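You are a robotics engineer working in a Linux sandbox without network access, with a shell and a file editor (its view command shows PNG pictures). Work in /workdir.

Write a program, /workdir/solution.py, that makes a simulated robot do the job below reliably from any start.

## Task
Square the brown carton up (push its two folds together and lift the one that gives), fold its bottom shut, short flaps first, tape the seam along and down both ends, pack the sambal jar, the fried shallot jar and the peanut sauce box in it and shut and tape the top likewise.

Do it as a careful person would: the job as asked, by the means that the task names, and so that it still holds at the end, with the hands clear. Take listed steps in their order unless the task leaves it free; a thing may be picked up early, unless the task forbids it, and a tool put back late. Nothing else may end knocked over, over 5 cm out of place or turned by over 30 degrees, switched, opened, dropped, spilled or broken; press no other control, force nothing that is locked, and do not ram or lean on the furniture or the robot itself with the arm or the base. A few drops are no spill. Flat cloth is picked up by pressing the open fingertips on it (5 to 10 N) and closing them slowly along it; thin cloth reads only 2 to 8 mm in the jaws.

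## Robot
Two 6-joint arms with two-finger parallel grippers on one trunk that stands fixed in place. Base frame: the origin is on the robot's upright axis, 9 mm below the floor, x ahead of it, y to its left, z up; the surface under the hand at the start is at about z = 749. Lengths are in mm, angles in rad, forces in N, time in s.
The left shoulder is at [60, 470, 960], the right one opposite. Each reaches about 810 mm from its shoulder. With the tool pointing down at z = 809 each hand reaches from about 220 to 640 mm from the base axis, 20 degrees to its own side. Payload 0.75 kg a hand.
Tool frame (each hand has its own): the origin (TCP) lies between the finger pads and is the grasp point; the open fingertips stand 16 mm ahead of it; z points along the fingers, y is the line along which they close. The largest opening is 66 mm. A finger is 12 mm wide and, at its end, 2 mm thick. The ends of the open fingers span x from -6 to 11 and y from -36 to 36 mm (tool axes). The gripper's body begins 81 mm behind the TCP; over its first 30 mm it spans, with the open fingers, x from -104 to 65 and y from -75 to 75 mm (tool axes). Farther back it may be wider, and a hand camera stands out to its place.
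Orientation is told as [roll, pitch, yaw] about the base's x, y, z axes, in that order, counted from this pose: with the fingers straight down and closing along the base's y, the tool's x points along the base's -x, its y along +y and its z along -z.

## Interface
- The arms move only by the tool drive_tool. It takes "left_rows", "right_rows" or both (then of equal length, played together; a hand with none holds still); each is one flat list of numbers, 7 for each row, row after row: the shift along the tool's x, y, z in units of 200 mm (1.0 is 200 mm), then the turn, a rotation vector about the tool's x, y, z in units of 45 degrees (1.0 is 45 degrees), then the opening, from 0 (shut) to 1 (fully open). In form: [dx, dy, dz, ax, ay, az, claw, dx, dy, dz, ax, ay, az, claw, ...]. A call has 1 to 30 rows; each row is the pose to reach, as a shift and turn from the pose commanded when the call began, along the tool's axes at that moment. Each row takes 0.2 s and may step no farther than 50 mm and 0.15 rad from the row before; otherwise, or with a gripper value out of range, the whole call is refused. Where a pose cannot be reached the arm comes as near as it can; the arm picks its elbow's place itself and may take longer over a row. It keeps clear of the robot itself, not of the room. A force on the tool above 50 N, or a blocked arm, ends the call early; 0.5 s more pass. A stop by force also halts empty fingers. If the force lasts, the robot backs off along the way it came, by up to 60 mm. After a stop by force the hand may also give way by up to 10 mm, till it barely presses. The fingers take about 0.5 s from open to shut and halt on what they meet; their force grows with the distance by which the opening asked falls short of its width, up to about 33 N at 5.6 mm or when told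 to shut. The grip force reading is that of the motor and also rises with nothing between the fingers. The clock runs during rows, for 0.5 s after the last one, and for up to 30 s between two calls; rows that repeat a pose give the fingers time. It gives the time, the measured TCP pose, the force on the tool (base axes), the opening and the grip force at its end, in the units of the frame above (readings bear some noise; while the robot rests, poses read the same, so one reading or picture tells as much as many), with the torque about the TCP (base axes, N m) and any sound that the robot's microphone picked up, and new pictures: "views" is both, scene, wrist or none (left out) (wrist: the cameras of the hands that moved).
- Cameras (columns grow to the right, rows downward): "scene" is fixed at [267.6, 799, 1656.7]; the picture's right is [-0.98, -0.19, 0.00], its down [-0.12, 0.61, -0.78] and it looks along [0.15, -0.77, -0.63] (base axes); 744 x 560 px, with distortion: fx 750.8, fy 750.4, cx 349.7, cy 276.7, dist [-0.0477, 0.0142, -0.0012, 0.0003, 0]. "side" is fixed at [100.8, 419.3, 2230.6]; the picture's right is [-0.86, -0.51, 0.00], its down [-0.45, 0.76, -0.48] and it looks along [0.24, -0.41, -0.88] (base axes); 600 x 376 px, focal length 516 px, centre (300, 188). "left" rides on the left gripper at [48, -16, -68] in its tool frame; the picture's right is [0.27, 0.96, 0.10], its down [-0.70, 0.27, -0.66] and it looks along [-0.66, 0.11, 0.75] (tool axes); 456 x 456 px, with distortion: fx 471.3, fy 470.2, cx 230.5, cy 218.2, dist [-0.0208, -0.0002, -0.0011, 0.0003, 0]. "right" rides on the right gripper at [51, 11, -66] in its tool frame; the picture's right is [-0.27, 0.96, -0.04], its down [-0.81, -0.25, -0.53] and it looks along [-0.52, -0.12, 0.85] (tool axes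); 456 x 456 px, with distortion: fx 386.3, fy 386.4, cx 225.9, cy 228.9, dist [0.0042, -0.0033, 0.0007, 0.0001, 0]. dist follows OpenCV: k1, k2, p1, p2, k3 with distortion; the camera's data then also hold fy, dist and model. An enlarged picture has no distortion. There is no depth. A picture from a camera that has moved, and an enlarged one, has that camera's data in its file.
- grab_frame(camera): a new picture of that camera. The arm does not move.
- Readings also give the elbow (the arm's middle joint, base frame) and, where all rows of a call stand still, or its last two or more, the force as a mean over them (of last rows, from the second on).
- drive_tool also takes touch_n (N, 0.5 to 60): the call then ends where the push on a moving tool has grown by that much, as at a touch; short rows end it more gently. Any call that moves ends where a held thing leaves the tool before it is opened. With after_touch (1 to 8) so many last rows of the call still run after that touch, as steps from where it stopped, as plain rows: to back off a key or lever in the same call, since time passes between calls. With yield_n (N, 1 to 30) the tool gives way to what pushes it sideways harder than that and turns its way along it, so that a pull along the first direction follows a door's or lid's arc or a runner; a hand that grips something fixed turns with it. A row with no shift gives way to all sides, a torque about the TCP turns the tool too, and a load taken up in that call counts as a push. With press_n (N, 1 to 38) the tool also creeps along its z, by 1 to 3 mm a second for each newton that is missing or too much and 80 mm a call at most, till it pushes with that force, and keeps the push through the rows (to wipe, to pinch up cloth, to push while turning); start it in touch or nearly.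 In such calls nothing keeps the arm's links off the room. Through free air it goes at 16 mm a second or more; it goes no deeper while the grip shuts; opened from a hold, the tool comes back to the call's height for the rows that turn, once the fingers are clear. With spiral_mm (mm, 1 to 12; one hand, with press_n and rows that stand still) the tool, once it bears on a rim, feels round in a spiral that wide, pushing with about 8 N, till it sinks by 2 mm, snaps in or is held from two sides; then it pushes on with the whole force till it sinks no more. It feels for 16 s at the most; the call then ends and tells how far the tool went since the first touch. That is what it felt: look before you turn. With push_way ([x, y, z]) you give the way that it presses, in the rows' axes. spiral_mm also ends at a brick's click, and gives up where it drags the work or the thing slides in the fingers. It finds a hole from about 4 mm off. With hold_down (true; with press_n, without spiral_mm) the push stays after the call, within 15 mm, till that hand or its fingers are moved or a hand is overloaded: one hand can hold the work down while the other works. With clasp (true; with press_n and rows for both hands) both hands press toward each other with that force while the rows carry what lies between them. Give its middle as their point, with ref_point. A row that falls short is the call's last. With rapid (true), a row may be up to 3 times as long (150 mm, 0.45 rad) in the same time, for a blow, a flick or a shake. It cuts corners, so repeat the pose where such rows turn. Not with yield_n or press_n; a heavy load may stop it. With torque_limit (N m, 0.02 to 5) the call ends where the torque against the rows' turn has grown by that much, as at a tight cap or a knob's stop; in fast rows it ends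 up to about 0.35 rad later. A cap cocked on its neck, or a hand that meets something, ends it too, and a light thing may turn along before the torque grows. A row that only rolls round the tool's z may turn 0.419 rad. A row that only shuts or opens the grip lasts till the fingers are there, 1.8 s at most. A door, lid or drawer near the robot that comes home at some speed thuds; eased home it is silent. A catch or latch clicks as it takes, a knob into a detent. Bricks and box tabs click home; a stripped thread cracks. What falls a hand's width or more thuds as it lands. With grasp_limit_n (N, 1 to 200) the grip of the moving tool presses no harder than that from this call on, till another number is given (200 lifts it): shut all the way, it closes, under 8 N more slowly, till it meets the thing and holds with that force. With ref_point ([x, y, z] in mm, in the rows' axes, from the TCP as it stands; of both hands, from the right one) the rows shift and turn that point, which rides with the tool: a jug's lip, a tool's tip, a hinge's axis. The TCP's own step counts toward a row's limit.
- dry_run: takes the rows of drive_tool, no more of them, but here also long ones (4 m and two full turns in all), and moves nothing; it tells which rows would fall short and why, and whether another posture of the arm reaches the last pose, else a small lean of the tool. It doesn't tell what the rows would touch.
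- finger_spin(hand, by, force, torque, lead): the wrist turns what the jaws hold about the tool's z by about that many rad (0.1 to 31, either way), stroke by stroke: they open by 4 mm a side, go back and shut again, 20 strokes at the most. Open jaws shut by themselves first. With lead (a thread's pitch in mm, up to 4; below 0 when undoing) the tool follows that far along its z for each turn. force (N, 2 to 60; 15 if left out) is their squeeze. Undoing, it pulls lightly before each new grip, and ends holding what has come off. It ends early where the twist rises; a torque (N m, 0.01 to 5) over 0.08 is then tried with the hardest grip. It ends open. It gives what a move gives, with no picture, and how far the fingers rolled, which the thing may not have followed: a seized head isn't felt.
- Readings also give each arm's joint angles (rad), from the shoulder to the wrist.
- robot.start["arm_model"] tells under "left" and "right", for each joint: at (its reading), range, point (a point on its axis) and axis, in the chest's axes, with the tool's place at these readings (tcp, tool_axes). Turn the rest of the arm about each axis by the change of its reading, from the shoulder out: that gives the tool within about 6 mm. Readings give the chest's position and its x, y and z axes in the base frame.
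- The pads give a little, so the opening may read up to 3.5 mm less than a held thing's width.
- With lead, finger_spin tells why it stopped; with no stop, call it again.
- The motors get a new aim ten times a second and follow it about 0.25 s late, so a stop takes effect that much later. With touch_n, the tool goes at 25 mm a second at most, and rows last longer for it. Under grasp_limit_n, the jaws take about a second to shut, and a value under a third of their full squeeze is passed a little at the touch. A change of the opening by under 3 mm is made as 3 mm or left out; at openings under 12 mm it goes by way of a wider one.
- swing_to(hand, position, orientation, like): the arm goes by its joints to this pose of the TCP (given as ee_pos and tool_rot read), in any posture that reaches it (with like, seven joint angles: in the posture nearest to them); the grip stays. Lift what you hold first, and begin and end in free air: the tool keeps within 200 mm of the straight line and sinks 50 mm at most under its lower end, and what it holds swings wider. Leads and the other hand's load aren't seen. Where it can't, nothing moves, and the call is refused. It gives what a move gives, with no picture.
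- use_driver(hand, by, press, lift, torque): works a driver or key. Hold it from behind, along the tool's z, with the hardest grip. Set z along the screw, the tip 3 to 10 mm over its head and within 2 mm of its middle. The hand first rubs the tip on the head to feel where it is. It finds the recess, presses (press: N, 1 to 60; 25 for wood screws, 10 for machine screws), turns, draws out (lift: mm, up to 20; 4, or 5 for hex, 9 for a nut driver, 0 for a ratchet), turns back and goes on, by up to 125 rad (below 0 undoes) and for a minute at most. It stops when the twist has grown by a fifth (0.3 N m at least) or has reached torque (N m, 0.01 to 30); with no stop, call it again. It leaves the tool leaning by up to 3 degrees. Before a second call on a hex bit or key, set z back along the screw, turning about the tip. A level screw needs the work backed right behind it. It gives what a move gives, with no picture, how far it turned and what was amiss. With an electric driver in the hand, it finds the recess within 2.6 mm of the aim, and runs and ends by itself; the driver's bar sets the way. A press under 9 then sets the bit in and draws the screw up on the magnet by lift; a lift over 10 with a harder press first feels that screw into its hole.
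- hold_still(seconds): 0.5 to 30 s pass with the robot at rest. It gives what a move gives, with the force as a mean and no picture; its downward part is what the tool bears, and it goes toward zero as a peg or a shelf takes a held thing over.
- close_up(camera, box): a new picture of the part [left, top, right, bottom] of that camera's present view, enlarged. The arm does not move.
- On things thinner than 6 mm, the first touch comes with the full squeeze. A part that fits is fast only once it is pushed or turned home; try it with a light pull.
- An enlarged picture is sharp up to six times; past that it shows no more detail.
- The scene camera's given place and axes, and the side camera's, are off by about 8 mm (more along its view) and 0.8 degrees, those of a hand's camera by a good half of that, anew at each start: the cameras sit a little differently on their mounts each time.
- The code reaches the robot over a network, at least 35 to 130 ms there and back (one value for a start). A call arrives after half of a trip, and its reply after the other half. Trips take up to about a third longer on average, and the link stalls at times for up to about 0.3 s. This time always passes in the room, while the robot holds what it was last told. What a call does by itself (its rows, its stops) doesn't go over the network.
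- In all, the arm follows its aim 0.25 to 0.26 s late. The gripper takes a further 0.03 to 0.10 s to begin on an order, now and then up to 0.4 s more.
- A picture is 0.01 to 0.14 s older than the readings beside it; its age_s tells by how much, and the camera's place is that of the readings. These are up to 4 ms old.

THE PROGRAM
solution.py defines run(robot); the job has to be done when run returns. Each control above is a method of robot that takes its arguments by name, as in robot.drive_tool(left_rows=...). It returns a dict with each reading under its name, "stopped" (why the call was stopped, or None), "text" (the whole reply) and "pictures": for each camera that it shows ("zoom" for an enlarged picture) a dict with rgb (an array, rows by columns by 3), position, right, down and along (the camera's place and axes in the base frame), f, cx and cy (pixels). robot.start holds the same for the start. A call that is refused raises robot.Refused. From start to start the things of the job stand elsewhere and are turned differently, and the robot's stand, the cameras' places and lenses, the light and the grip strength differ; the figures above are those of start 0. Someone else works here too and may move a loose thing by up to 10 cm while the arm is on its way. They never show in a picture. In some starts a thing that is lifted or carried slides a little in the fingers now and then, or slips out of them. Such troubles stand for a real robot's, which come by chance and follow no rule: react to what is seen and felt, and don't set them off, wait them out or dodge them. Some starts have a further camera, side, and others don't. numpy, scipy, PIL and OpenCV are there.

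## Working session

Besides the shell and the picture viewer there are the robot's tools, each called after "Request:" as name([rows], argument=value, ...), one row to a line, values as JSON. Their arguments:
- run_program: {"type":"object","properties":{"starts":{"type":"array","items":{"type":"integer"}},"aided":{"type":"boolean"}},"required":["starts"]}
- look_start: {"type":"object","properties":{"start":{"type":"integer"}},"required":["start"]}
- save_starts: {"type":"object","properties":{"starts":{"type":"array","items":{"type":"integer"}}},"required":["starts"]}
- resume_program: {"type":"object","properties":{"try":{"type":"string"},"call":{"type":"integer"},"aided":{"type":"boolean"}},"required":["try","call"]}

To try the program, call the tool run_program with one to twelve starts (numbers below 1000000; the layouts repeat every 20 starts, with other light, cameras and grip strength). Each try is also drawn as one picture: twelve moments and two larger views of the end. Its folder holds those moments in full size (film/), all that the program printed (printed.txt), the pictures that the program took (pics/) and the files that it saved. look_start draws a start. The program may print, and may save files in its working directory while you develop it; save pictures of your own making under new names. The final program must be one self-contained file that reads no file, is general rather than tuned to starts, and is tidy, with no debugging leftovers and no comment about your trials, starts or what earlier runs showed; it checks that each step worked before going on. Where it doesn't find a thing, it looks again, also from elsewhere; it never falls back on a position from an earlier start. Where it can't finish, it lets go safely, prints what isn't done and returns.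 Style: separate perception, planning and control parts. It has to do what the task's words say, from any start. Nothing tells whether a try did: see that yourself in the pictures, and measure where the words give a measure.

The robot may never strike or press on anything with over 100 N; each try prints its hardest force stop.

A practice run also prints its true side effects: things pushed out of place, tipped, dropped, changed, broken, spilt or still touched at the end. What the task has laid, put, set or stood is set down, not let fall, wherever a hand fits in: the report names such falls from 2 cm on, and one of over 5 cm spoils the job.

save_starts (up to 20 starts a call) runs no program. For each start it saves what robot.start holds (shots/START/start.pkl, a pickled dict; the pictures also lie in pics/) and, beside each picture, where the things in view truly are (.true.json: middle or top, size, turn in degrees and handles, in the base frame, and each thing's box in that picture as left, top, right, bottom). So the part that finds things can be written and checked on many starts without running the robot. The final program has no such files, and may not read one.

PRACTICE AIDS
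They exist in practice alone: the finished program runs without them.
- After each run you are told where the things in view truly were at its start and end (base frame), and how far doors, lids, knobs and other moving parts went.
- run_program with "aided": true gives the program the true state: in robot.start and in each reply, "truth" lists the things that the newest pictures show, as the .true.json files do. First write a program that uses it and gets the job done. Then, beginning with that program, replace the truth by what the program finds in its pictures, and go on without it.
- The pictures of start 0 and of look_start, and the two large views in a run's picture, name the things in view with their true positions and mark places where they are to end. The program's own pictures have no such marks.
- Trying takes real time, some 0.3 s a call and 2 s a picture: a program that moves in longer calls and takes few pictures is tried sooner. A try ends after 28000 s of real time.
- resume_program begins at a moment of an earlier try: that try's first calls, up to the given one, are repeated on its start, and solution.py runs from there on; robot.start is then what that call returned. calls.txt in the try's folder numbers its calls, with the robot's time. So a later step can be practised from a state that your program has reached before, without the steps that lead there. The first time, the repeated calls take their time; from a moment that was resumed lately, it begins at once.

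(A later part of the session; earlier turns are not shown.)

View /workdir/tmp/v.png

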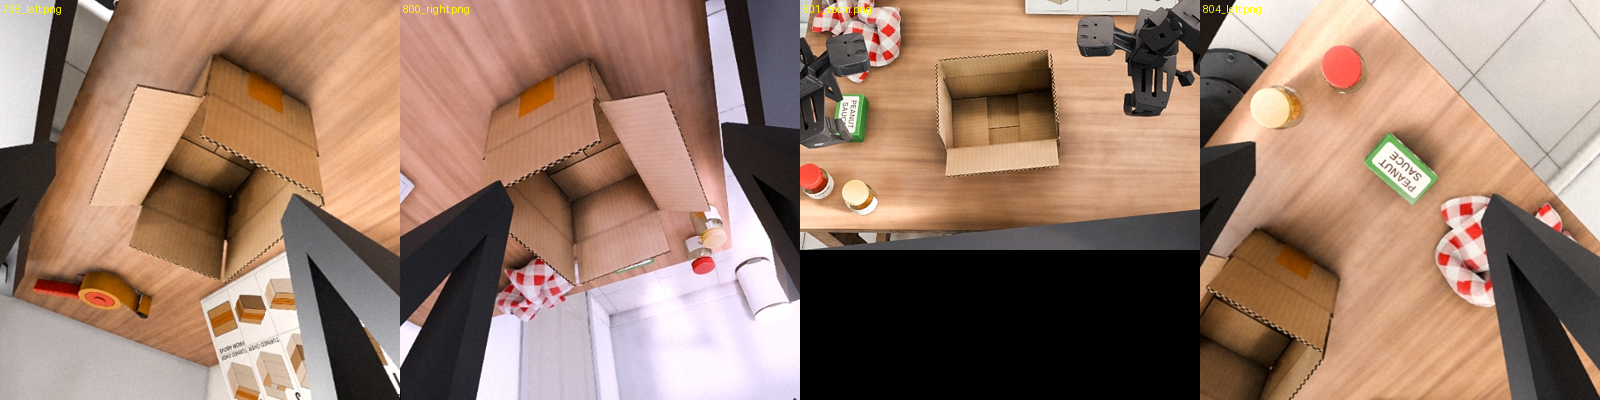

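```bash
cd /workdir && cat src/d_vision.py src/e_calib.py
```

```text
# ======================================================================================
# Perception: pictures, edges and model fitting
# ======================================================================================

COLOUR_AXES = np.array([[.33, .33, .33], [1.2, -1.2, 0], [.6, .6, -1.2]], np.float32)
WARMTH = np.float32([0, .5, 1])              # red against blue, from those axes


def camera_pose(picture):
    U, _, V = np.linalg.svd(np.c_[picture["right"], picture["down"], picture["along"]])
    return frame(U @ V, picture["position"])


def sample(image, pixels, mode=cv2.INTER_LINEAR):
    """An image's values at pixels given in an array of any shape; zero outside it."""
    flat = np.asarray(pixels, np.float32).reshape(-1, 2)
    grid = np.resize(flat, (len(flat) // 1024 + 1, 1024, 2))
    values = cv2.remap(image, grid, None, mode).reshape((-1,) + image.shape[2:])
    return values[:len(flat)].reshape(np.shape(pixels)[:-1] + image.shape[2:])


def edge_directions(colour, shown, blur):
    """Directions across an image's edges, as vectors of the doubled angle with a length of up to one."""
    turned = ((cv2.Sobel(colour, -1, 1, 0) + 1j * cv2.Sobel(colour, -1, 0, 1)) ** 2).sum(2) / 16
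    size = np.abs(turned) + 1e-9
    turned = turned / size * np.clip((np.sqrt(size) - .02) / .08, 0, 1) * cv2.erode(shown.astype(np.uint8), np.ones((3, 3)))
    return cv2.GaussianBlur(np.dstack([turned.real, turned.imag]).astype(np.float32), (0, 0), blur)


class View:
    """A picture with its camera's lens and pose, and a mask of what the robot leaves clear."""

    def __init__(self, picture, camera, joints=None):
        self.camera, self.joints = camera, joints
        self.rgb = np.ascontiguousarray(picture["rgb"])
        self.focal = vec(picture["f"], picture.get("fy", picture["f"]))
        self.centre = vec(picture["cx"], picture["cy"]) - .5
        self.dist = np.array(picture.get("dist", np.zeros(5)), float)
        self.told = self.pose = camera_pose(picture)
        self.colour = cv2.GaussianBlur(self.rgb.astype(np.float32) @ COLOUR_AXES.T, (0, 0), .6)
        self.set_clear(np.ones(self.rgb.shape[:2], np.uint8))

    def set_clear(self, clear):
        self.room = cv2.distanceTransform(np.pad(clear, 1), cv2.DIST_L2, 3)[1:-1, 1:-1].copy()

    @property
    def eye(self):
        return self.pose[:3, 3]

    def depth(self, points):
        return (points - self.eye) @ self.pose[:3, 2]

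    def pixel_size(self, points):
        return np.maximum(self.depth(points), 1) / self.focal[0]

    def project(self, points):
        d = (points - self.eye) @ self.pose[:3, :3]
        x, y = np.moveaxis(d[..., :2] / np.maximum(d[..., 2:], 1), -1, 0)
        k1, k2, p1, p2, _ = self.dist
        r = x * x + y * y
        near, grow = r < 1, 1 + k1 * np.minimum(r, 1) + k2 * np.minimum(r, 1) ** 2
        return self.centre + self.focal * np.stack([x * grow + near * (2 * p1 * x * y + p2 * (r + 2 * x * x)),
                                                    y * grow + near * (2 * p2 * x * y + p1 * (r + 2 * y * y))], -1)

    def rays(self, pixels):
        flat = (np.reshape(pixels, (-1, 1, 2)) - self.centre) / self.focal
        flat = cv2.undistortPoints(flat, np.eye(3), self.dist).reshape(-1, 2)
        return unit(np.c_[flat, np.ones(len(flat))] @ self.pose[:3, :3].T).reshape(np.shape(pixels)[:-1] + (3,))

    def on_level(self, pixels, z):
        rays = self.rays(pixels)
        return self.eye + rays * (z - self.eye[2]) / np.minimum(rays[..., 2:], -1e-3)

    def shows(self, points, margin=2.):
        return (sample(self.room, self.project(points)) > margin) & (self.depth(points) > 20)

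    def outline(self, points, tangents):
        """Pixels of edge points, and unit normals of the edges there."""
        pixels = self.project(points)
        return pixels, unit(self.project(points + tangents) - pixels)[..., ::-1] * [1, -1]

    def tones(self, soften, dark=25):
        """The picture in logarithmic brightness and tints, in which light and shade differ little."""
        return cv2.GaussianBlur(np.log(self.rgb.astype(np.float32) + dark) @ COLOUR_AXES.T, (0, 0), soften)

    def cover(self, mask, centres, radii):
        """Blank in a mask the hull of some spheres."""
        front = self.depth(centres) > 12
        if front.any():
            ring = np.array([self.pose[:3, :3] @ along(a) for a in np.arange(8) * np.pi / 4])
            pixels = self.project(centres[front, None] + radii[front, None, None] * ring).reshape(-1, 2)
            cv2.fillConvexPoly(mask, cv2.convexHull(np.clip(pixels, -8000, 8000).astype(np.int32)), 0)


class Cameras:
    """Takes pictures and gives them their calibrated poses."""

    def __init__(self, rig, start):
        self.rig = rig
        pictures = start["pictures"]
        self.wide = {name: View(pictures[name], name) for name in ("scene", "side") if name in pictures}
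        self.fix = {name: np.zeros(6) for name in self.wide}
        self.lens = {h: View(pictures[h], h) for h in HANDS}
        self.on_tool = {h: inv(rig.arms[h].read_pose(start)) @ self.lens[h].told for h in HANDS}

    def mount(self, hand):
        told, error = self.on_tool[hand], self.rig.arms[hand].mount
        return frame(error[:3, :3] @ told[:3, :3], told[:3, 3] + error[:3, 3])

    def place(self, view):
        """Set a view's pose by the calibration as it stands."""
        if view.camera in HANDS:
            view.pose = self.rig.arms[view.camera].tool(view.joints) @ self.mount(view.camera)
        else:
            view.pose = view.told @ nudge(self.fix[view.camera])
        return view

    def _view(self, picture, camera):
        view = View(picture, camera)
        if camera in HANDS:
            view.joints = self.rig.arms[camera].ideal_joints(view.told @ inv(self.on_tool[camera]),
                                                             self.rig.joints(camera))
        return self.mask_robot(self.place(view))

    def mask_robot(self, view):
        clear = np.ones(view.rgb.shape[:2], np.uint8)
        for hand, arm in self.rig.arms.items():
            frames = arm.links(self.rig.joints(hand))
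            parts = arm.parts(self.rig.opening(hand))
            for link, spheres in parts[-2:] if hand == view.camera else parts:
                view.cover(clear, apply(frames[link], spheres[:, :3]), spheres[:, 3] + 3)
        view.set_clear(clear)
        return view

    def would_show(self, camera, points, margin=2.):
        """Which points a fixed camera has in view past the arms as they stand."""
        return self.mask_robot(self.place(self.wide[camera])).shows(points, margin)

    def keep(self, names):
        self.wide, self.fix = ({name: value for name, value in each.items() if name in names} for each in (self.wide, self.fix))

    def take(self, camera):
        return self._view(self.rig.robot.grab_frame(camera=camera)["pictures"][camera], camera)

    def enlarge(self, camera, point, radius):
        """An enlarged picture of a fixed camera round a point."""
        wide = self.place(self.wide[camera])
        size = vec(*wide.rgb.shape[1::-1])
        half = size / size[1] * np.clip(radius / wide.pixel_size(point), size[1] / 12, size[1] / 2)
        middle = np.clip(wide.project(point), half, size - half)
        box = [int(v) for v in (*(middle - half), *(middle + half))]
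        return self._view(self.rig.robot.close_up(camera=camera, box=box)["pictures"]["zoom"], camera)


def solve(residuals, start, scale, softness, mean=None, rounds=2, trust=.5):
    """Robust least squares with a prior (mean, scale) on the unknowns; gives them and their spread."""
    mean = start if mean is None else mean
    z, eye = (start - mean) / scale, np.eye(len(start))
    for _ in range(rounds):
        r = residuals(mean + z * scale)
        J = np.array([(residuals(mean + (z + 1e-3 * e) * scale) - r) / 1e-3 for e in eye]).T
        step = 0 * z
        for _ in range(12):
            weight = trust / (1 + ((r + J @ step) / softness) ** 2)
            H = J.T @ (J * weight[:, None]) + eye
            step = np.linalg.solve(H, -J.T @ (weight * r) - z)
        z = z + step
    residuals(mean + z * scale)
    return mean + z * scale, np.sqrt(np.diag(np.linalg.inv(H))) * scale


class Edges:
    """The picture's edges that lie nearest to a model's edge points, within a reach (pixels).

    With innermost, the first strong edge from the model's inside outward is taken instead.
    """

    def __init__(self, view, points, tangents, reach, visible=True, innermost=False, weakest=2.5):
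        self.view = view
        pixels, normals = view.outline(points, tangents)
        self.shown = view.shows(points, reach + 1) & visible
        pixels, normals = pixels[self.shown], normals[self.shown]
        offsets = np.arange(-reach - 1, reach + 1.01, .5)
        across = pixels[:, None] + offsets[:, None] * normals[:, None]
        profile = np.mean([sample(view.colour, across + t * normals[:, None, ::-1] * [1, -1], cv2.INTER_CUBIC)
                           for t in (-3, -1.5, 0, 1.5, 3)], 0)
        slope = norm(profile[:, 2:] - profile[:, :-2])
        before, here, after, offsets = slope[:, :-2], slope[:, 1:-1], slope[:, 2:], offsets[2:-2]
        floor = np.maximum(weakest, (.4 if innermost else .15) * here.max(1, keepdims=True))
        peak = (here >= before) & (here > after) & (here > floor)
        best = (peak if innermost else peak * np.sqrt(here) * np.exp(-2 * (offsets / reach) ** 2)).argmax(1)
        a, b, c = (v[np.arange(len(best)), best] for v in (before, here, after))
        offset = offsets[best] + .25 * (a - c) / np.minimum(a - 2 * b + c, -1e-6)
        found = peak.any(1)
        self.index = np.flatnonzero(self.shown)[found]
        self.normals = normals[found]
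        self.pixels = (pixels + normals * offset[:, None])[found]

    def misses(self, points):
        return ((self.view.project(points[self.index]) - self.pixels) * self.normals).sum(1)

    def hits(self, points, within=1.):
        return int((np.abs(self.misses(points)) < within).sum())


class Plan:
    """A level grid of square cells, into which views are redrawn as seen from above."""

    def __init__(self, middle, half, cell):
        self.cell = cell
        xs, ys = (np.arange(-h, h, cell) for h in half)
        self.points = np.stack(np.broadcast_arrays(xs[None], ys[:, None], 0.), -1) + middle

    def draw(self, view, image):
        return sample(image, view.project(self.points))

    def edge_field(self, view, blur):
        soften = np.clip(.4 * self.cell / view.pixel_size(self.points.mean((0, 1))), .5, 4)
        return edge_directions(self.draw(view, view.tones(soften)), view.shows(self.points), blur / self.cell)

    def match(self, image, pattern, yaws, scales=(1.,)):
        """Best (score, pose, scale) of a pattern: a function of yaw that gives points and their weights."""
        best = (-np.inf, None, None)
        for yaw, scale in itertools.product(yaws, scales):
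            points, weights = pattern(yaw)
            cells = np.round(points[:, :2] * scale / self.cell).astype(int)
            half = np.abs(cells).max(0)
            kernel = np.zeros((2 * half[1] + 1, 2 * half[0] + 1, image.shape[2]), np.float32)
            np.add.at(kernel, (cells[:, 1] + half[1], cells[:, 0] + half[0]), weights)
            score = sum(cv2.filter2D(image[..., c], -1, kernel[..., c], borderType=cv2.BORDER_CONSTANT)
                        for c in range(image.shape[2]))
            row, column = np.unravel_index(score.argmax(), score.shape)
            if score[row, column] / len(points) > best[0]:
                best = (score[row, column] / len(points), planar(*self.points[row, column], yaw), scale)
        return best


def segments(lines, spacing):
    """Points and tangents along straight lines."""
    points, tangents = [], []
    for a, b in np.asarray(lines, float):
        count = max(1, int(norm(b - a) / spacing))
        points.append(a + (b - a) * ((np.arange(count) + .5) / count)[:, None])
        tangents.append(np.tile(unit(b - a), (count, 1)))
    return np.concatenate(points), np.concatenate(tangents)


def edge_pattern(points, tangents):
    def pattern(yaw):
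        doubled = 2 * (np.arctan2(tangents[:, 1], tangents[:, 0]) + yaw + np.pi / 2)
        return apply(spin(2, yaw), points), np.c_[np.cos(doubled), np.sin(doubled)]
    return pattern


# ======================================================================================
# Perception: the flat carton, and calibration of arms and cameras on it
# ======================================================================================

class Blank:
    """The flat carton's upper outline. Its frame lies on the table under its middle, with x
    from the short panel's fold to the long panel's."""

    TOP, HALF = 12., vec(170.5, 119.3)
    OFFSET, SKEW = 70., rad(88)      # from the middle of the wall underneath; the short walls' lean

    def __init__(self):
        def short(x, y):
            return x, y, 7.2 + .035 * (x + 170)

        def long(x, y):
            return x, y, self.TOP

        lines = [(short(-170.3, -42), short(-170.3, 42)), (long(170.5, 46), long(170.5, -46))]
        for corners in ([short(-167.2, 46), short(-167.2, 115.3), short(-32.8, 115.3), short(-32.8, 48)],
                        [long(-27.3, 50), long(-27.3, 119.3), long(167.2, 119.3), long(167.2, 50)]):
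            mirrored = [(x, -y, z) for x, y, z in corners[::-1]]
            lines += [*itertools.pairwise(corners), *itertools.pairwise(mirrored)]
        self.points, self.tangents = segments(lines, 6)

    def edges(self, view, pose, reach):
        return Edges(view, apply(pose, self.points), self.tangents @ pose[:3, :3].T, reach, innermost=True)

    def agreement(self, view, pose):
        """How many outline points lie on edges of a view, and what share of those shown."""
        edges = self.edges(view, pose, 2.5)
        hits = edges.hits(apply(pose, self.points))
        return hits, hits / max(1, edges.shown.sum())

    def search(self, view, middle, half, yaws, scales, blur):
        """Pixels of the outline's best match in a view, with the pose that it has there."""
        plan = Plan(middle + self.TOP * UP, half, 4.)
        _, pose, scale = plan.match(plan.edge_field(view, blur), edge_pattern(self.points, self.tangents), yaws, scales)
        pose = shift(-self.TOP * UP) @ pose
        return view.project(apply(pose, self.points * [scale, scale, 1])), pose

    def sight(self, view, pose, doubt):
        """Shift and turn a view until the carton at this pose lies on its edges; tells whether it does."""
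        told, points, error = view.pose, apply(pose, self.points), np.zeros(6)

        def moved(v):
            view.pose = told @ nudge(v)
            return view

        for span, blur in ((12, 6), (4, 3.5)):
            pixels, _ = self.search(view, pose[:3, 3], (340, 340), heading(pose[:, 0]) + rad(np.linspace(-span, span, 9)),
                                    (.94, .97, 1., 1.03, 1.06), blur)
            error, _ = solve(lambda v: (moved(v).project(points) - pixels).ravel(), error, doubt, 30,
                             mean=np.zeros(6), rounds=3, trust=.005)
        for reach in (10, 7, 5, 3):
            edges = self.edges(view, pose, reach)
            error, _ = solve(lambda v: moved(v) and edges.misses(points), error, doubt, reach / 6, mean=np.zeros(6))
        hits, share = self.agreement(view, pose)
        return hits > 70 and share > .6 and np.abs(error / doubt).max() < 4.5


BLANK = Blank()
FIXED_DOUBT = vec(8, 8, 14, .014, .014, .014)
HAND_DOUBT = vec(10, 10, 10, .06, .06, .06)


def find_blank(view, table):
    """Rough pose of the flat carton anywhere before the robot, or None."""
    told = view.pose
    _, pose = BLANK.search(view, vec(450, -150, table), (420, 640), rad(np.arange(0, 360, 3)), (1.,), 5)
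    seen = BLANK.sight(view, pose, HAND_DOUBT)
    view.pose = told
    return pose if seen else None


def calibrate(cameras, views, pose, pose_doubt=vec(25, 25, 15, .05)):
    """Fit the errors of both arms and of the fixed cameras, and the flat carton's pose, to views of it.

    Gives that pose and the views that agree with the result.
    """
    arms, fixed = cameras.rig.arms, list(cameras.fix)
    scales = [pose_doubt, *[Arm.ERROR_SCALE] * 2, *[FIXED_DOUBT] * len(fixed)]
    scale, cuts = np.concatenate(scales), np.cumsum([len(s) for s in scales])[:-1]

    def adopt(unknowns):
        change, *errors = np.split(unknowns, cuts)
        for hand, error in zip(HANDS, errors):
            arms[hand].set_error(error)
        cameras.fix.update(zip(fixed, errors[2:]))
        return pose @ planar(*change)

    def fit(unknowns, found, softness):
        def misses(v):
            points = apply(adopt(v), BLANK.points)
            return np.concatenate([cameras.place(e.view) and e.misses(points) for e in found])
        return solve(misses, unknowns, scale, softness, mean=0 * scale)[0]

    unknowns, good = 0 * scale, []
    for _ in range(3):
        now = adopt(unknowns)
        good = [v for v in views if cameras.place(v) in good or BLANK.sight(v, now, HAND_DOUBT)]
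        if not good:
            break
        found = [BLANK.edges(v, now, 3) for v in good]
        for softness in (20, 3, .7):
            unknowns = fit(unknowns, found, softness)
        good = [v for v in views if BLANK.agreement(cameras.place(v), adopt(unknowns))[1] > .5]
        if len(good) == len(views):
            break
    if good:
        unknowns = fit(unknowns, [BLANK.edges(v, adopt(unknowns), 2.5) for v in good], .4)
    return adopt(unknowns), good
```

```bash
cd /workdir && cat src/e2x_table.py src/g_route.py; cat tmp/t2.py
```

```text
# ======================================================================================
# Perception: the table and what else is on it
# ======================================================================================

def find_table_corner(views, places):
    """Frame in the table's near left corner, where its wood ends, given some places that are on it."""
    plan, warming = Plan(vec(places[:, 0].min() + 100, places[:, 1].max() - 150, places[0, 2]), (400, 800), 4.), 0
    for view in views:
        shown = view.shows(plan.points) & ~TRUNK.hides(plan.points, view.eye)
        warmth = cv2.GaussianBlur(plan.draw(view, view.tones(1) @ WARMTH), (0, 0), 1)
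        slope = np.dstack(np.gradient(warmth)[::-1]) * cv2.erode(np.uint8(shown), np.ones((7, 7)))[..., None]
        slope = slope - cv2.GaussianBlur(slope, (0, 0), 4)
        warming = warming + np.float32(unit(slope) * np.clip((norm(slope) - .004) / .03, 0, 1)[..., None])

    def edge(inward, least):
        """How clearly (and where) the wood begins along a direction, at least some way before all the places."""
        depth = plan.points @ inward
        lines = np.arange((places @ inward).min() - least, depth.min(), -4)[::-1]
        profile, _ = np.histogram(depth, lines, weights=warming @ inward[:2])
        return profile.max(), (lines[profile.argmax()] + 2) * inward

    corners = []
    for yaw in rad(np.arange(-24, 24.1, .5)):
        (front, x), (left, y) = edge(along(yaw), 10), edge(along(yaw - np.pi / 2), 35)
        corners.append((front + left, planar(*(x + y)[:2], places[0, 2], yaw)))
    return max(corners, key=lambda corner: corner[0])[1]


def clutter_mask(view, table, known):
    """Where a view shows, apart from some known boxes, something with far more sharp edges than a table top has."""
    free = np.uint8(view.room > 3)
    for box in known:
        view.cover(free, box.corners(), np.full(8, 12.))
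    scale = min(1, norm(view.eye - view.on_level(view.centre, table)) / view.focal[0] / 2.5)
    tones = view.tones(.5, 50) * np.float32([1, 1, .4])
    tones, free = (cv2.resize(image, None, fx=scale, fy=scale, interpolation=cv2.INTER_AREA) for image in (tones, free))
    mask = free * (np.hypot(norm(cv2.Sobel(tones, -1, 1, 0)), norm(cv2.Sobel(tones, -1, 0, 1))) > .5)
    for operation, size in ((cv2.MORPH_CLOSE, 31), (cv2.MORPH_OPEN, 11)):
        mask = cv2.morphologyEx(mask, operation, cv2.getStructuringElement(cv2.MORPH_ELLIPSE, (size, size)))
    return cv2.resize(mask * free + 2 * (1 - free), view.room.shape[::-1], interpolation=cv2.INTER_NEAREST)


def accord(views, points):
    """For the cells of a level grid, how alike the views look round them; they do where a surface is."""
    total, energy = 0, 0
    for view in views:
        image = sample(view.colour[..., 0], view.project(points))
        detail = np.tanh((image - cv2.GaussianBlur(image, (0, 0), 2.5)) / 20) * view.shows(points, 8)
        total, energy = total + detail, energy + detail ** 2
    return cv2.GaussianBlur(total ** 2 - energy, (0, 0), 4) / (cv2.GaussianBlur(energy, (0, 0), 4) + .2)


def heap_on(cells, heights):
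    """Two boxes round a slice of a heap: a low one, and a high one that begins a little farther back."""
    top = 1.2 * np.percentile(heights, 80) + 15
    return [Box.spanning(cells.min(0) + (back, -3, 0), cells.max(0) + (back + 6, 3, share * top)) for back, share in ((-3, .6), (27, 1))]


def board_on(cells):
    """A list with a box round the leaflet, which leans back, if some cells of the table begin at its long straight foot."""
    front = np.array([cells[cells[:, 1] == y].min(0) for y in np.unique(cells[:, 1])])

    def foot(yaw, within=12):
        turned = apply(spin(2, -yaw), front)
        return turned[np.abs(turned[:, 0] - np.percentile(turned[:, 0], 20)) < within]

    yaw = max(rad(np.arange(-25, 31)), key=lambda yaw: len(foot(yaw, 4)))
    if len(foot(yaw)) < 45:
        return []
    base = spin(2, yaw) @ shift(foot(yaw)[:, 0].mean(), *foot(yaw)[:, 1:].min(0)) @ spin(1, rad(15))
    return [Box.spanning((0, -15, 0), (200, np.ptp(foot(yaw)[:, 1]) + 15, 330), base)]


def find_fixtures(views, corner, known):
    """Boxes round what else stands on the table: it looks cluttered in nearly all views, and is as high as they accord.

    A small patch in which they accord on the table's top is just grain and shadows.
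    """
    table = corner[2, 3]
    points, heights = Plan(vec(520, -150, table), (300, 800), 5.).points, np.arange(0, 290, 10)
    cluttered, clear = 0, 0
    for view in views:
        looks, shown = sample(clutter_mask(view, table, known), view.project(points), cv2.INTER_NEAREST), view.shows(points)
        cluttered, clear = cluttered + (shown & (looks == 1)), clear + (shown & (looks == 0))
    foot = np.uint8((cluttered >= 2) & (cluttered > 2 * clear) & (inside(corner @ shift(50 * X), points) > 20))
    count, patches = cv2.connectedComponents(cv2.morphologyEx(foot, cv2.MORPH_OPEN, np.ones((7, 7))))
    accords = np.array([accord(views, points + height * UP) for height in heights])
    strips, boxes = np.indices(foot.shape)[0] // 10, []
    for patch in (patches == label for label in range(1, count)):
        width = 5 * np.sqrt(patch.sum())
        if width > 110 or accords[0, patch].mean() < .7 * accords[:, patch].max(0).mean():
            tops = np.minimum(heights[1 + accords[1:].argmax(0)], .6 * width)
            slices = [patch & (strips == strip) for strip in np.unique(strips[patch])]
            boxes += board_on(points[patch]) or [box for cells in slices for box in heap_on(points[cells], tops[cells])]
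    return boxes

# ======================================================================================
# Planning: clearance and routes through free air
# ======================================================================================

TRUNK = Box.spanning((-400, -700, 0), (182, 700, 838))
ROOM = [TRUNK,
        Box.spanning((-900, -2000, 0), (-130, 2000, 3000)),
        Box.spanning((-900, -2000, 1480), (2000, 2000, 3000)),
        Box.spanning((-900, -2000, 0), (2000, -870, 3000)),
        Box.spanning((-900, 870, 0), (2000, 2000, 3000)),
        Box.spanning((780, -2000, 0), (2000, 2000, 3000)),
        Box.spanning((710, -2000, 1000), (2000, 2000, 3000))]
# Until the table is surveyed, the arms keep high over it, and higher still over its back.
TABLE_HEIGHT = 741.
UNSURVEYED = [Box.spanning((150, -1200, 0), (1500, 900, 850)), Box.spanning((620, -800, 0), (1500, 400, 1040))]
# The parts of the table (middle, half widths) in which things are looked for.
GOODS_AREA, GUN_AREA = ((470, 120), (290, 420)), ((460, -520), (290, 420))
# Places (x, y) at which the hands look in the survey, and the headings of their looks in degrees.
SURVEY = {"left": [(350, 420, 20), (560, 420, 50), (600, 240, -20), (430, 80, -40)],
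          "right": [(420, -640, -20), (600, -380, 0), (580, -120, 40)]}


class Space:
    """What one arm has to keep clear of: boxes, and the other arm in a posture."""

    ARM_GAP = 15.

    def __init__(self, rig, hand, boxes, other=None, opening=None):
        self.arm, drive, rest = rig.arms[hand], rig.drives[hand], rig.drives[OTHER[hand]]
        self.boxes = ROOM + list(boxes)
        self.opening = rig.opening(hand) if opening is None else opening
        self.held, self.load = drive.held, drive.load
        centres, radii = rig.arms[OTHER[hand]].spheres(rest.goal if other is None else other,
                                                       rig.opening(OTHER[hand]), rest.held)
        self.other = centres[0], radii + self.ARM_GAP

    def clearances(self, postures):
        """For each posture, how far each of the arm's spheres is from anything."""
        centres, radii = self.arm.spheres(postures, self.opening, self.held)
        others, sizes = self.other
        square = (centres ** 2).sum(-1)[..., None] - 2 * centres @ others.T + (others ** 2).sum(-1)
        nearest = (np.sqrt(np.maximum(square, 0)) - sizes).min(-1)
        for box in self.boxes:
            nearest = np.minimum(nearest, box.distance(centres))
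        return nearest - radii

    def clearance(self, postures):
        return self.clearances(postures).min()

    def tipping(self, postures):
        """The torque (N mm) with which a held thing's weight would turn it about the line between the fingers."""
        mass, balance = self.load
        return 9.81 * mass * np.abs(np.cross(balance, self.arm.tool(postures)[:, 2, :3])[:, 1])

    def rate(self, poses, room=20.):
        """How well the arm can go through some poses (up to 1; below 0, not at all), and in which posture it begins.

        The rating falls near the joints' ends and with less room than this round the arm.
        """
        best, bent_back = (-np.inf, None), .7 if self.held is None else .3
        for q in self.arm.postures(poses[0]):
            path = self.arm.follow(q, poses[1:], 30.)
            if path is not None and self.arm.unfolded(path).all():
                ease = min(self.arm.leeway(path).min() / .3, self.clearance(path) / room, 1) * (1 if q[4] > 0 else bent_back)
                if ease > best[0]:
                    best = (ease, q)
        return best

    def route(self, start, goal):
        """A joint path that, if it can, keeps a wide margin (near its ends, as much as they have) and lets a load hang."""
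        ends = np.array([start, goal])
        at_ends = self.clearances(ends)
        places = self.arm.spheres(ends, self.opening, self.held)[0]
        weights = vec(600, 600, 450, 250, 300, 150) + (0 if self.held is None else 100)

        def line(a, b):
            return np.linspace(a, b, int(norm((b - a) * weights) / 22) + 2)

        def free(a, b):
            path = line(a, b)
            if self.tipping(path).max() > self.tipping(ends).max() + strain:
                return False
            for postures in (path[4::8], path):
                if len(postures):
                    centres = self.arm.spheres(postures, self.opening, self.held)[0]
                    need = np.minimum(*(c - 1.5 + .2 * norm(centres - p) for c, p in zip(at_ends, places)))
                    if (self.clearances(postures) < np.minimum(need, margin)).any():
                        return False
                    if not self.arm.unfolded(postures).all():
                        return False
            return True

        for margin, strain in ((25, 70), (14, 100), (6, np.inf)):
            corners = [start, goal] if free(start, goal) else self._search(start, goal, free, weights)
            if corners:
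                return np.concatenate([line(a, b) for a, b in itertools.pairwise(corners)])
        raise OutOfReach(f"the {self.arm.hand} arm finds no free way")

    def _search(self, start, goal, free, weights):
        """Corners of a free path, from two random trees grown toward each other; None if they do not meet."""
        random = np.random.default_rng(0)
        spread = vec(.5, .7, .7, .8, .7, .6)
        low = np.maximum(np.minimum(start, goal) - spread, np.maximum(self.arm.low + .05, [-9, -9, .4, -9, -9, -9]))
        high = np.minimum(np.maximum(start, goal) + spread, self.arm.high - .05)
        low[4] = max(low[4], min(.25, start[4], goal[4]))
        trees = [[[start]], [[goal]]]
        for tree in trees:
            pose = self.arm.tool(tree[0][0])
            for away, distance in itertools.product((UP, -pose[:3, 2]), (50, 120)):
                q = self.arm.joints(shift(distance * away) @ pose, tree[0][0])
                if q is not None and free(tree[0][0], q):
                    tree.append(tree[0] + [q])
        for out, home in itertools.product(*trees):
            if free(out[-1], home[-1]):
                return out + home[::-1]

        def nearest(tree, q):
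            return min(tree, key=lambda branch: norm((branch[-1] - q) * weights))

        for turn in range(1500):
            target = random.uniform(low, high)
            branch = nearest(trees[turn % 2], target)
            q = branch[-1] + (target - branch[-1]) * min(1, random.uniform(40, 300) / norm((target - branch[-1]) * weights))
            if not free(branch[-1], q):
                continue
            trees[turn % 2].append(branch + [q])
            meeting = nearest(trees[1 - turn % 2], q)
            if free(q, meeting[-1]):
                corners = (branch + [q] + meeting[::-1])[::-1 if turn % 2 else 1]
                for _ in range(50):
                    (i, a), (j, b) = (divmod(t, 1) for t in np.sort(random.uniform(0, len(corners) - 1, 2)))
                    i, j = int(i), int(j)
                    a, b = (corners[k] + t * (corners[k + 1] - corners[k]) for k, t in ((i, a), (j, b)))
                    if i < j and free(a, b):
                        corners = corners[:i + 1] + [a, b] + corners[j + 1:]
                return corners
        return None


def travel(rig, hand, posture, boxes, speed=220.):
    """Take an arm through free air to a posture."""
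    if np.abs(posture - rig.drives[hand].goal).max() > 1e-3:
        rig.traverse(hand, Space(rig, hand, boxes).route(rig.drives[hand].goal, posture), speed)


def viewpoint(cameras, space, target, ray, distance):
    """A free posture in which a hand's camera looks at a point, about along a ray and from a distance, or None."""
    random, arm = np.random.default_rng(0), space.arm
    back, upright = inv(cameras.mount(arm.hand)), UP + unit(level(target - arm.shoulder))
    for spread in np.linspace(0, 1, 600):
        look = unit(ray + .4 * spread * random.normal(size=3))
        camera = frame(aim(look, y=upright + 8 * spread * random.normal(size=3)),
                       target - distance * (1 + .2 * spread * random.normal()) * look)
        q = arm.joints(camera @ spin(0, -.1) @ back)
        if q is not None and arm.leeway(q) > .12 and abs(q[3]) < 1.9 and arm.unfolded(q) and space.clearance(q) > 40:
            return q
    return None


def viewpoints(cameras, space, target, seed, count=60):
    """Random free postures in which a hand's camera looks at a point from above."""
    random, arm, found = np.random.default_rng(seed), space.arm, []
    back = inv(cameras.mount(arm.hand))
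    for _ in range(60 * count):
        ray = unit(random.normal(size=3))
        if ray[2] > -.55:
            continue
        camera = frame(aim(ray, x=random.normal(size=3)), target - random.uniform(330, 560) * ray)
        q = arm.joints(camera @ spin(0, -.1) @ back)
        if q is not None and arm.leeway(q) > .12 and abs(q[3]) < 1.7 and abs(q[5]) < 2.2 \
                and arm.unfolded(q) and space.clearance(q) > 45:
            found.append(q)
            if len(found) == count:
                break
    return np.reshape(found, (-1, 6))


def most_varied(postures, count, first):
    """Some postures that differ most from each other, in an order that keeps the ways short."""
    weights = vec(1.5, 1.5, 1.5, 1, 1.5, .7)
    chosen = list(postures[:1])
    while len(chosen) < min(count, len(postures)):
        chosen.append(max(postures, key=lambda q: norm((np.array(chosen) - q) * weights).min()))
    tour = [first]
    while chosen:
        tour.append(chosen.pop(int(np.argmin(norm(np.array(chosen) - tour[-1])))))
    return tour[1:]

exec(open('/workdir/tmp/off.py').read()); import glob
def tgood(d,n):
    t=d['truth'][n]; return Good(n,d['off']@planar(*t['centre'][:2],t['foot_top_z'][0],rad(t['yaw'])*('box' in n)),vec(*t['size']),'jar' in n)
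def tgun(d):
    t=d['truth']['red tape gun']; return Gun(d['off']@planar(*t['centre'][:2],t['foot_top_z'][0],rad(t['yaw'])))
def err(a,b,per=2*np.pi): return f"({a.pose[0,3]-b.pose[0,3]:.1f},{a.pose[1,3]-b.pose[1,3]:.1f},{deg(wrap(heading(a.pose[:,0])-heading(b.pose[:,0]),per)):.1f})"
def crop(v,things,size=300,others=()):
    W=[Wire(t) for t in things]; px=v.project(W[0].points); lo,hi=px.min(0),px.max(0); c=(lo+hi)/2; h=(hi-lo).max()*.62; k=size/(2*h)
    im=cv2.warpAffine(v.rgb[...,::-1].copy(),np.array([[k,0,size/2-k*c[0]],[0,k,size/2-k*c[1]]]),(size,size),flags=cv2.INTER_CUBIC)
    for w,col in zip(W,((255,0,0),(0,255,0))):
        for a in (v.project(w.points[w.seen(v,others)&v.shows(w.points)])-c)*k+size/2: cv2.circle(im,tuple(np.round(a).astype(int)),1,col,-1)
    return im
def sheet(ims,cols,name='/workdir/tmp/v.png'):
    ims=ims+[0*ims[0]]*(-len(ims)%cols); cv2.imwrite(name,np.vstack([np.hstack(ims[i:i+cols]) for i in range(0,len(ims),cols)]))
def tcart(d):
    K=d['true']; K=replace(K,pose=d['off']@K.pose); b=K.base(d['scene'].table)
    return Carton.lying(b,K.skew) if K.pose[2,2]<.7 else Carton(b@shift(0,0,50 if K.pose[2,3]-b[2,3]<80 else Carton.RIM),K.flaps,K.skew)
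def planpic(V,z,corner,boxes,cell=3.):
    plan=Plan(vec(500,-150,z),(350,800),cell); st=np.array([np.where(v.shows(plan.points)[...,None],plan.draw(v,v.rgb).astype(float),np.nan) for v in V])
    import warnings; warnings.simplefilter('ignore'); im=np.nan_to_num(np.nanmean(st,0)).astype(np.uint8)[...,::-1].copy()
    px=lambda P:np.int32((np.array(P)[:,:2]-plan.points[0,0,:2])/cell)
    cv2.polylines(im,[px(apply(corner,[(600,0,0),(0,0,0),(0,-1300,0)]))],False,(0,255,0))
    for b in boxes: cv2.polylines(im,[px(b.corners()[[0,2,6,4]])],True,(255,0,0)); cv2.putText(im,str(int(2*b.half[2])),tuple(px([b.pose[:3,3]])[0]),0,.4,(255,0,0))
    return im
```

Request:
save_starts(starts=[122,126,131])

```text
shots/122: start.pkl, pics/000_scene.true.json, pics/000_right.true.json, pics/000_left.true.json, pics/000_side.true.json
shots/126: start.pkl, pics/000_scene.true.json, pics/000_right.true.json, pics/000_left.true.json, pics/000_side.true.json
shots/131: start.pkl, pics/000_scene.true.json, pics/000_right.true.json, pics/000_left.true.json, pics/000_side.true.json
```

```bash
cd /workdir; cmp solution.py old/final_083.py && echo same; cat tmp/off.py; cat src/c_control.py | head -120; cat tmp/why.py
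```

```text
same
import pickle,os,numpy as np
os.makedirs('/tmp/mock',exist_ok=True); _p=print
exec(compile(open('/workdir/solution.py').read(),'/workdir/solution.py','exec')); print=lambda *a,f=0,**k:_p(*a,**k)
def load(path): return fetch('/workdir/runs/'+path)[0]

# ======================================================================================
# Control
# ======================================================================================

class Stopped(Trouble):
    """The robot ended a move by itself."""


@dataclass
class Drive:
    """What one arm has been told."""
    goal: np.ndarray                 # the joint readings wished for
    sent: np.ndarray                 # the pose last commanded
    claw: float = 1.
    way: np.ndarray = field(default_factory=lambda: np.zeros(6))     # each joint's last direction
    trim: np.ndarray = field(default_factory=lambda: np.zeros(6))    # learned from its lag
    push: np.ndarray = field(default_factory=lambda: np.zeros(3))    # force, in N
    point: tuple = (0, 0, FINGERTIP)                                 # where on the tool it acts
    load: tuple = (0., (0, 0, 0))
    held: np.ndarray = None          # spheres that cover what it holds, in the tool's frame
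    width: float = 0.                # of what it holds
    twist: float = 0.


class Rig:
    """Drives both arms along joint paths, making up for their friction and sag."""

    ROW_TIME, MAX_ROWS = .2, 30
    PRY = (0, 3.5, 6.5, 12), rad([0, 14, 21, 28])      # how far the fingers part as a bar turns between them

    def __init__(self, robot):
        self.robot = robot
        self.reading, self.sounds = robot.start, ""
        self.arms = {h: Arm(h, robot.start) for h in HANDS}
        self.drives = {h: Drive(self.joints(h), self.arms[h].read_pose(self.reading), self.opening(h) / OPENING)
                       for h in HANDS}

    def joints(self, hand):
        return self.arms[hand].read_joints(self.reading)

    def tool(self, hand):
        return self.arms[hand].tool(self.joints(hand))

    def tips(self, hand):
        return apply(self.tool(hand), FINGERTIP * UP)

    def goal(self, hand):
        return self.arms[hand].tool(self.drives[hand].goal)

    def lag(self, hand):
        """How far the tool is from where it is wished."""
        return self.tips(hand) - apply(self.goal(hand), FINGERTIP * UP)

    def opening(self, hand):
        return float(np.clip(self.reading[hand + "_opening"], 0, OPENING))

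    def wait(self, seconds):
        self.reading = self.robot.hold_still(seconds=seconds)

    def _command(self, hand, q):
        """The pose to command so that the joints come to read q."""
        arm, drive = self.arms[hand], self.drives[hand]
        step = q - drive.goal
        drive.way = np.clip(drive.way + step / .002, -1, 1)
        drive.trim = drive.trim * np.exp(-np.abs(step).max() / .6)
        drive.goal = q
        torque = arm.weight_torque(q, drive.load)
        ahead = drive.way * (arm.FRICTION + arm.LOAD_FRICTION * np.abs(torque)) - arm.SAG * torque + drive.trim
        if drive.push.any():
            ahead += arm.levers(q, drive.point) @ drive.push / arm.STIFFNESS
        return arm.tool(np.clip(q + ahead, arm.low + .003, arm.high - .003), ideal=True)

    def _send(self, rows, **options):
        """Play rows of (pose, claw) for each hand, splitting steps and calls that are too long."""
        played = {h: [(self.drives[h].sent, None)] for h in rows}
        for row in zip(*rows.values()):
            last = [played[h][-1][0] for h in rows]
            parts = 1 + int(max(max(np.divide(gap(a, b), (48, .145))) for a, (b, _) in zip(last, row)))
            for hand, a, (b, claw) in zip(rows, last, row):
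                played[hand] += [(blend(a, b, (i + 1) / parts), claw) for i in range(parts)]
        count = len(next(iter(played.values()))) - 1
        for chunk in np.array_split(np.arange(1, count + 1), -(-count // self.MAX_ROWS)):
            arguments = {}
            for hand in rows:
                back, flat = inv(self.drives[hand].sent), []
                for pose, claw in (played[hand][i] for i in chunk):
                    step = back @ pose
                    flat += [*(step[:3, 3] / 200), *(logm(step[:3, :3]) / rad(45)), claw]
                    self.drives[hand].sent, self.drives[hand].claw = pose, claw
                arguments[hand + "_rows"] = [float(v) for v in flat]
            self.reading = self.robot.drive_tool(**arguments, **options)
            self.sounds += str(self.reading.get("heard") or "")
            short = [line for line in self.reading["text"].splitlines() if "out of reach" in line]
            if self.reading["stopped"] or short:
                for hand in rows:
                    self.restart(hand, known=bool(self.reading["stopped"]))
                raise Stopped(self.reading["stopped"] or short[0])

    def restart(self, hand, known=False):
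        """Go on from where an arm has come to rest; unless its commanded pose is known to be that, command it anew."""
        arm, drive = self.arms[hand], self.drives[hand]
        drive.goal, drive.sent = self.joints(hand), arm.read_pose(self.reading)
        drive.way, drive.trim, drive.push = np.zeros(6), np.zeros(6), np.zeros(3)
        if not known:
            self.swing(hand, drive.goal)

    def swing(self, hand, q):
        """Take an arm by its joints to a posture close by; tells whether the robot did."""
        drive = self.drives[hand]
        before, pose = drive.goal, self._command(hand, q)
        try:
            self.reading = self.robot.swing_to(
                hand=hand, position=pose[:3, 3].tolist(), like=np.insert(q * self.arms[hand].sign, 2, 0).tolist(),
                orientation=Rotation.from_matrix(pose[:3, :3] @ TOOL_DOWN).as_euler("xyz").tolist())
        except self.robot.Refused:
            drive.goal = before
            return False
        drive.sent = pose
        if self.reading["stopped"]:
__name__='x'; exec(open('/workdir/tmp/mock.py').read())
def refix(job,run):
    d=fetch(glob.glob(f'/workdir/runs/{run}/see*fixtures.pkl')[-1]); job.scene.fixtures=find_fixtures(d['views'],*d['more'])
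LOG=[]; _br=best_reach
def best_reach(space,ways,room=20.):
    r=_br(space,ways,room); LOG.append((space,r,[f.name for f in traceback.extract_stack()[-4:-1]])); return r
def why(space,r,st):
    if r.posture is None: print(st,space.arm.hand,'no posture',ints(r.poses[0][:3,3]),ints(r.poses[-1][:3,3])); return
    path=space.arm.follow(r.posture,r.poses[1:],30.); C=space.clearances(path); i,j=np.unravel_index(C.argmin(),C.shape); c,rr=space.arm.spheres(path,space.opening,space.held)
    b=min(space.boxes,key=lambda b:b.distance(c[i,j]))
    print(st,space.arm.hand,f'{r.rating:.2f} leeway {space.arm.leeway(path).min():.2f} clear {C.min():.0f} at {i}/{len(path)} sphere',ints(c[i,j]),rr[j],'tool',ints(apply(inv(space.arm.tool(path[i])),c[i,j])),'box',ints(b.pose[:3,3]),ints(b.half),round(b.distance(c[i,j])-rr[j]))
if len(sys.argv)>1:
  for path in sys.argv[2:]:
    job,i,n,T=fetch('/workdir/runs/'+path,R())
    if glob.glob('/workdir/runs/'+path.split('/')[0]+'/see*fixtures.pkl'): refix(job,path.split('/')[0])
    LOG.clear(); m=mock(job,i); print(path,m,[(g.name[:4],ints(g.pose[:2,3]),round(deg(heading(g.pose[:,0])))) for g in job.scene.goods.values()])
    if m!='ok':
        for x in LOG[-int(sys.argv[1]):]: why(*x)
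```

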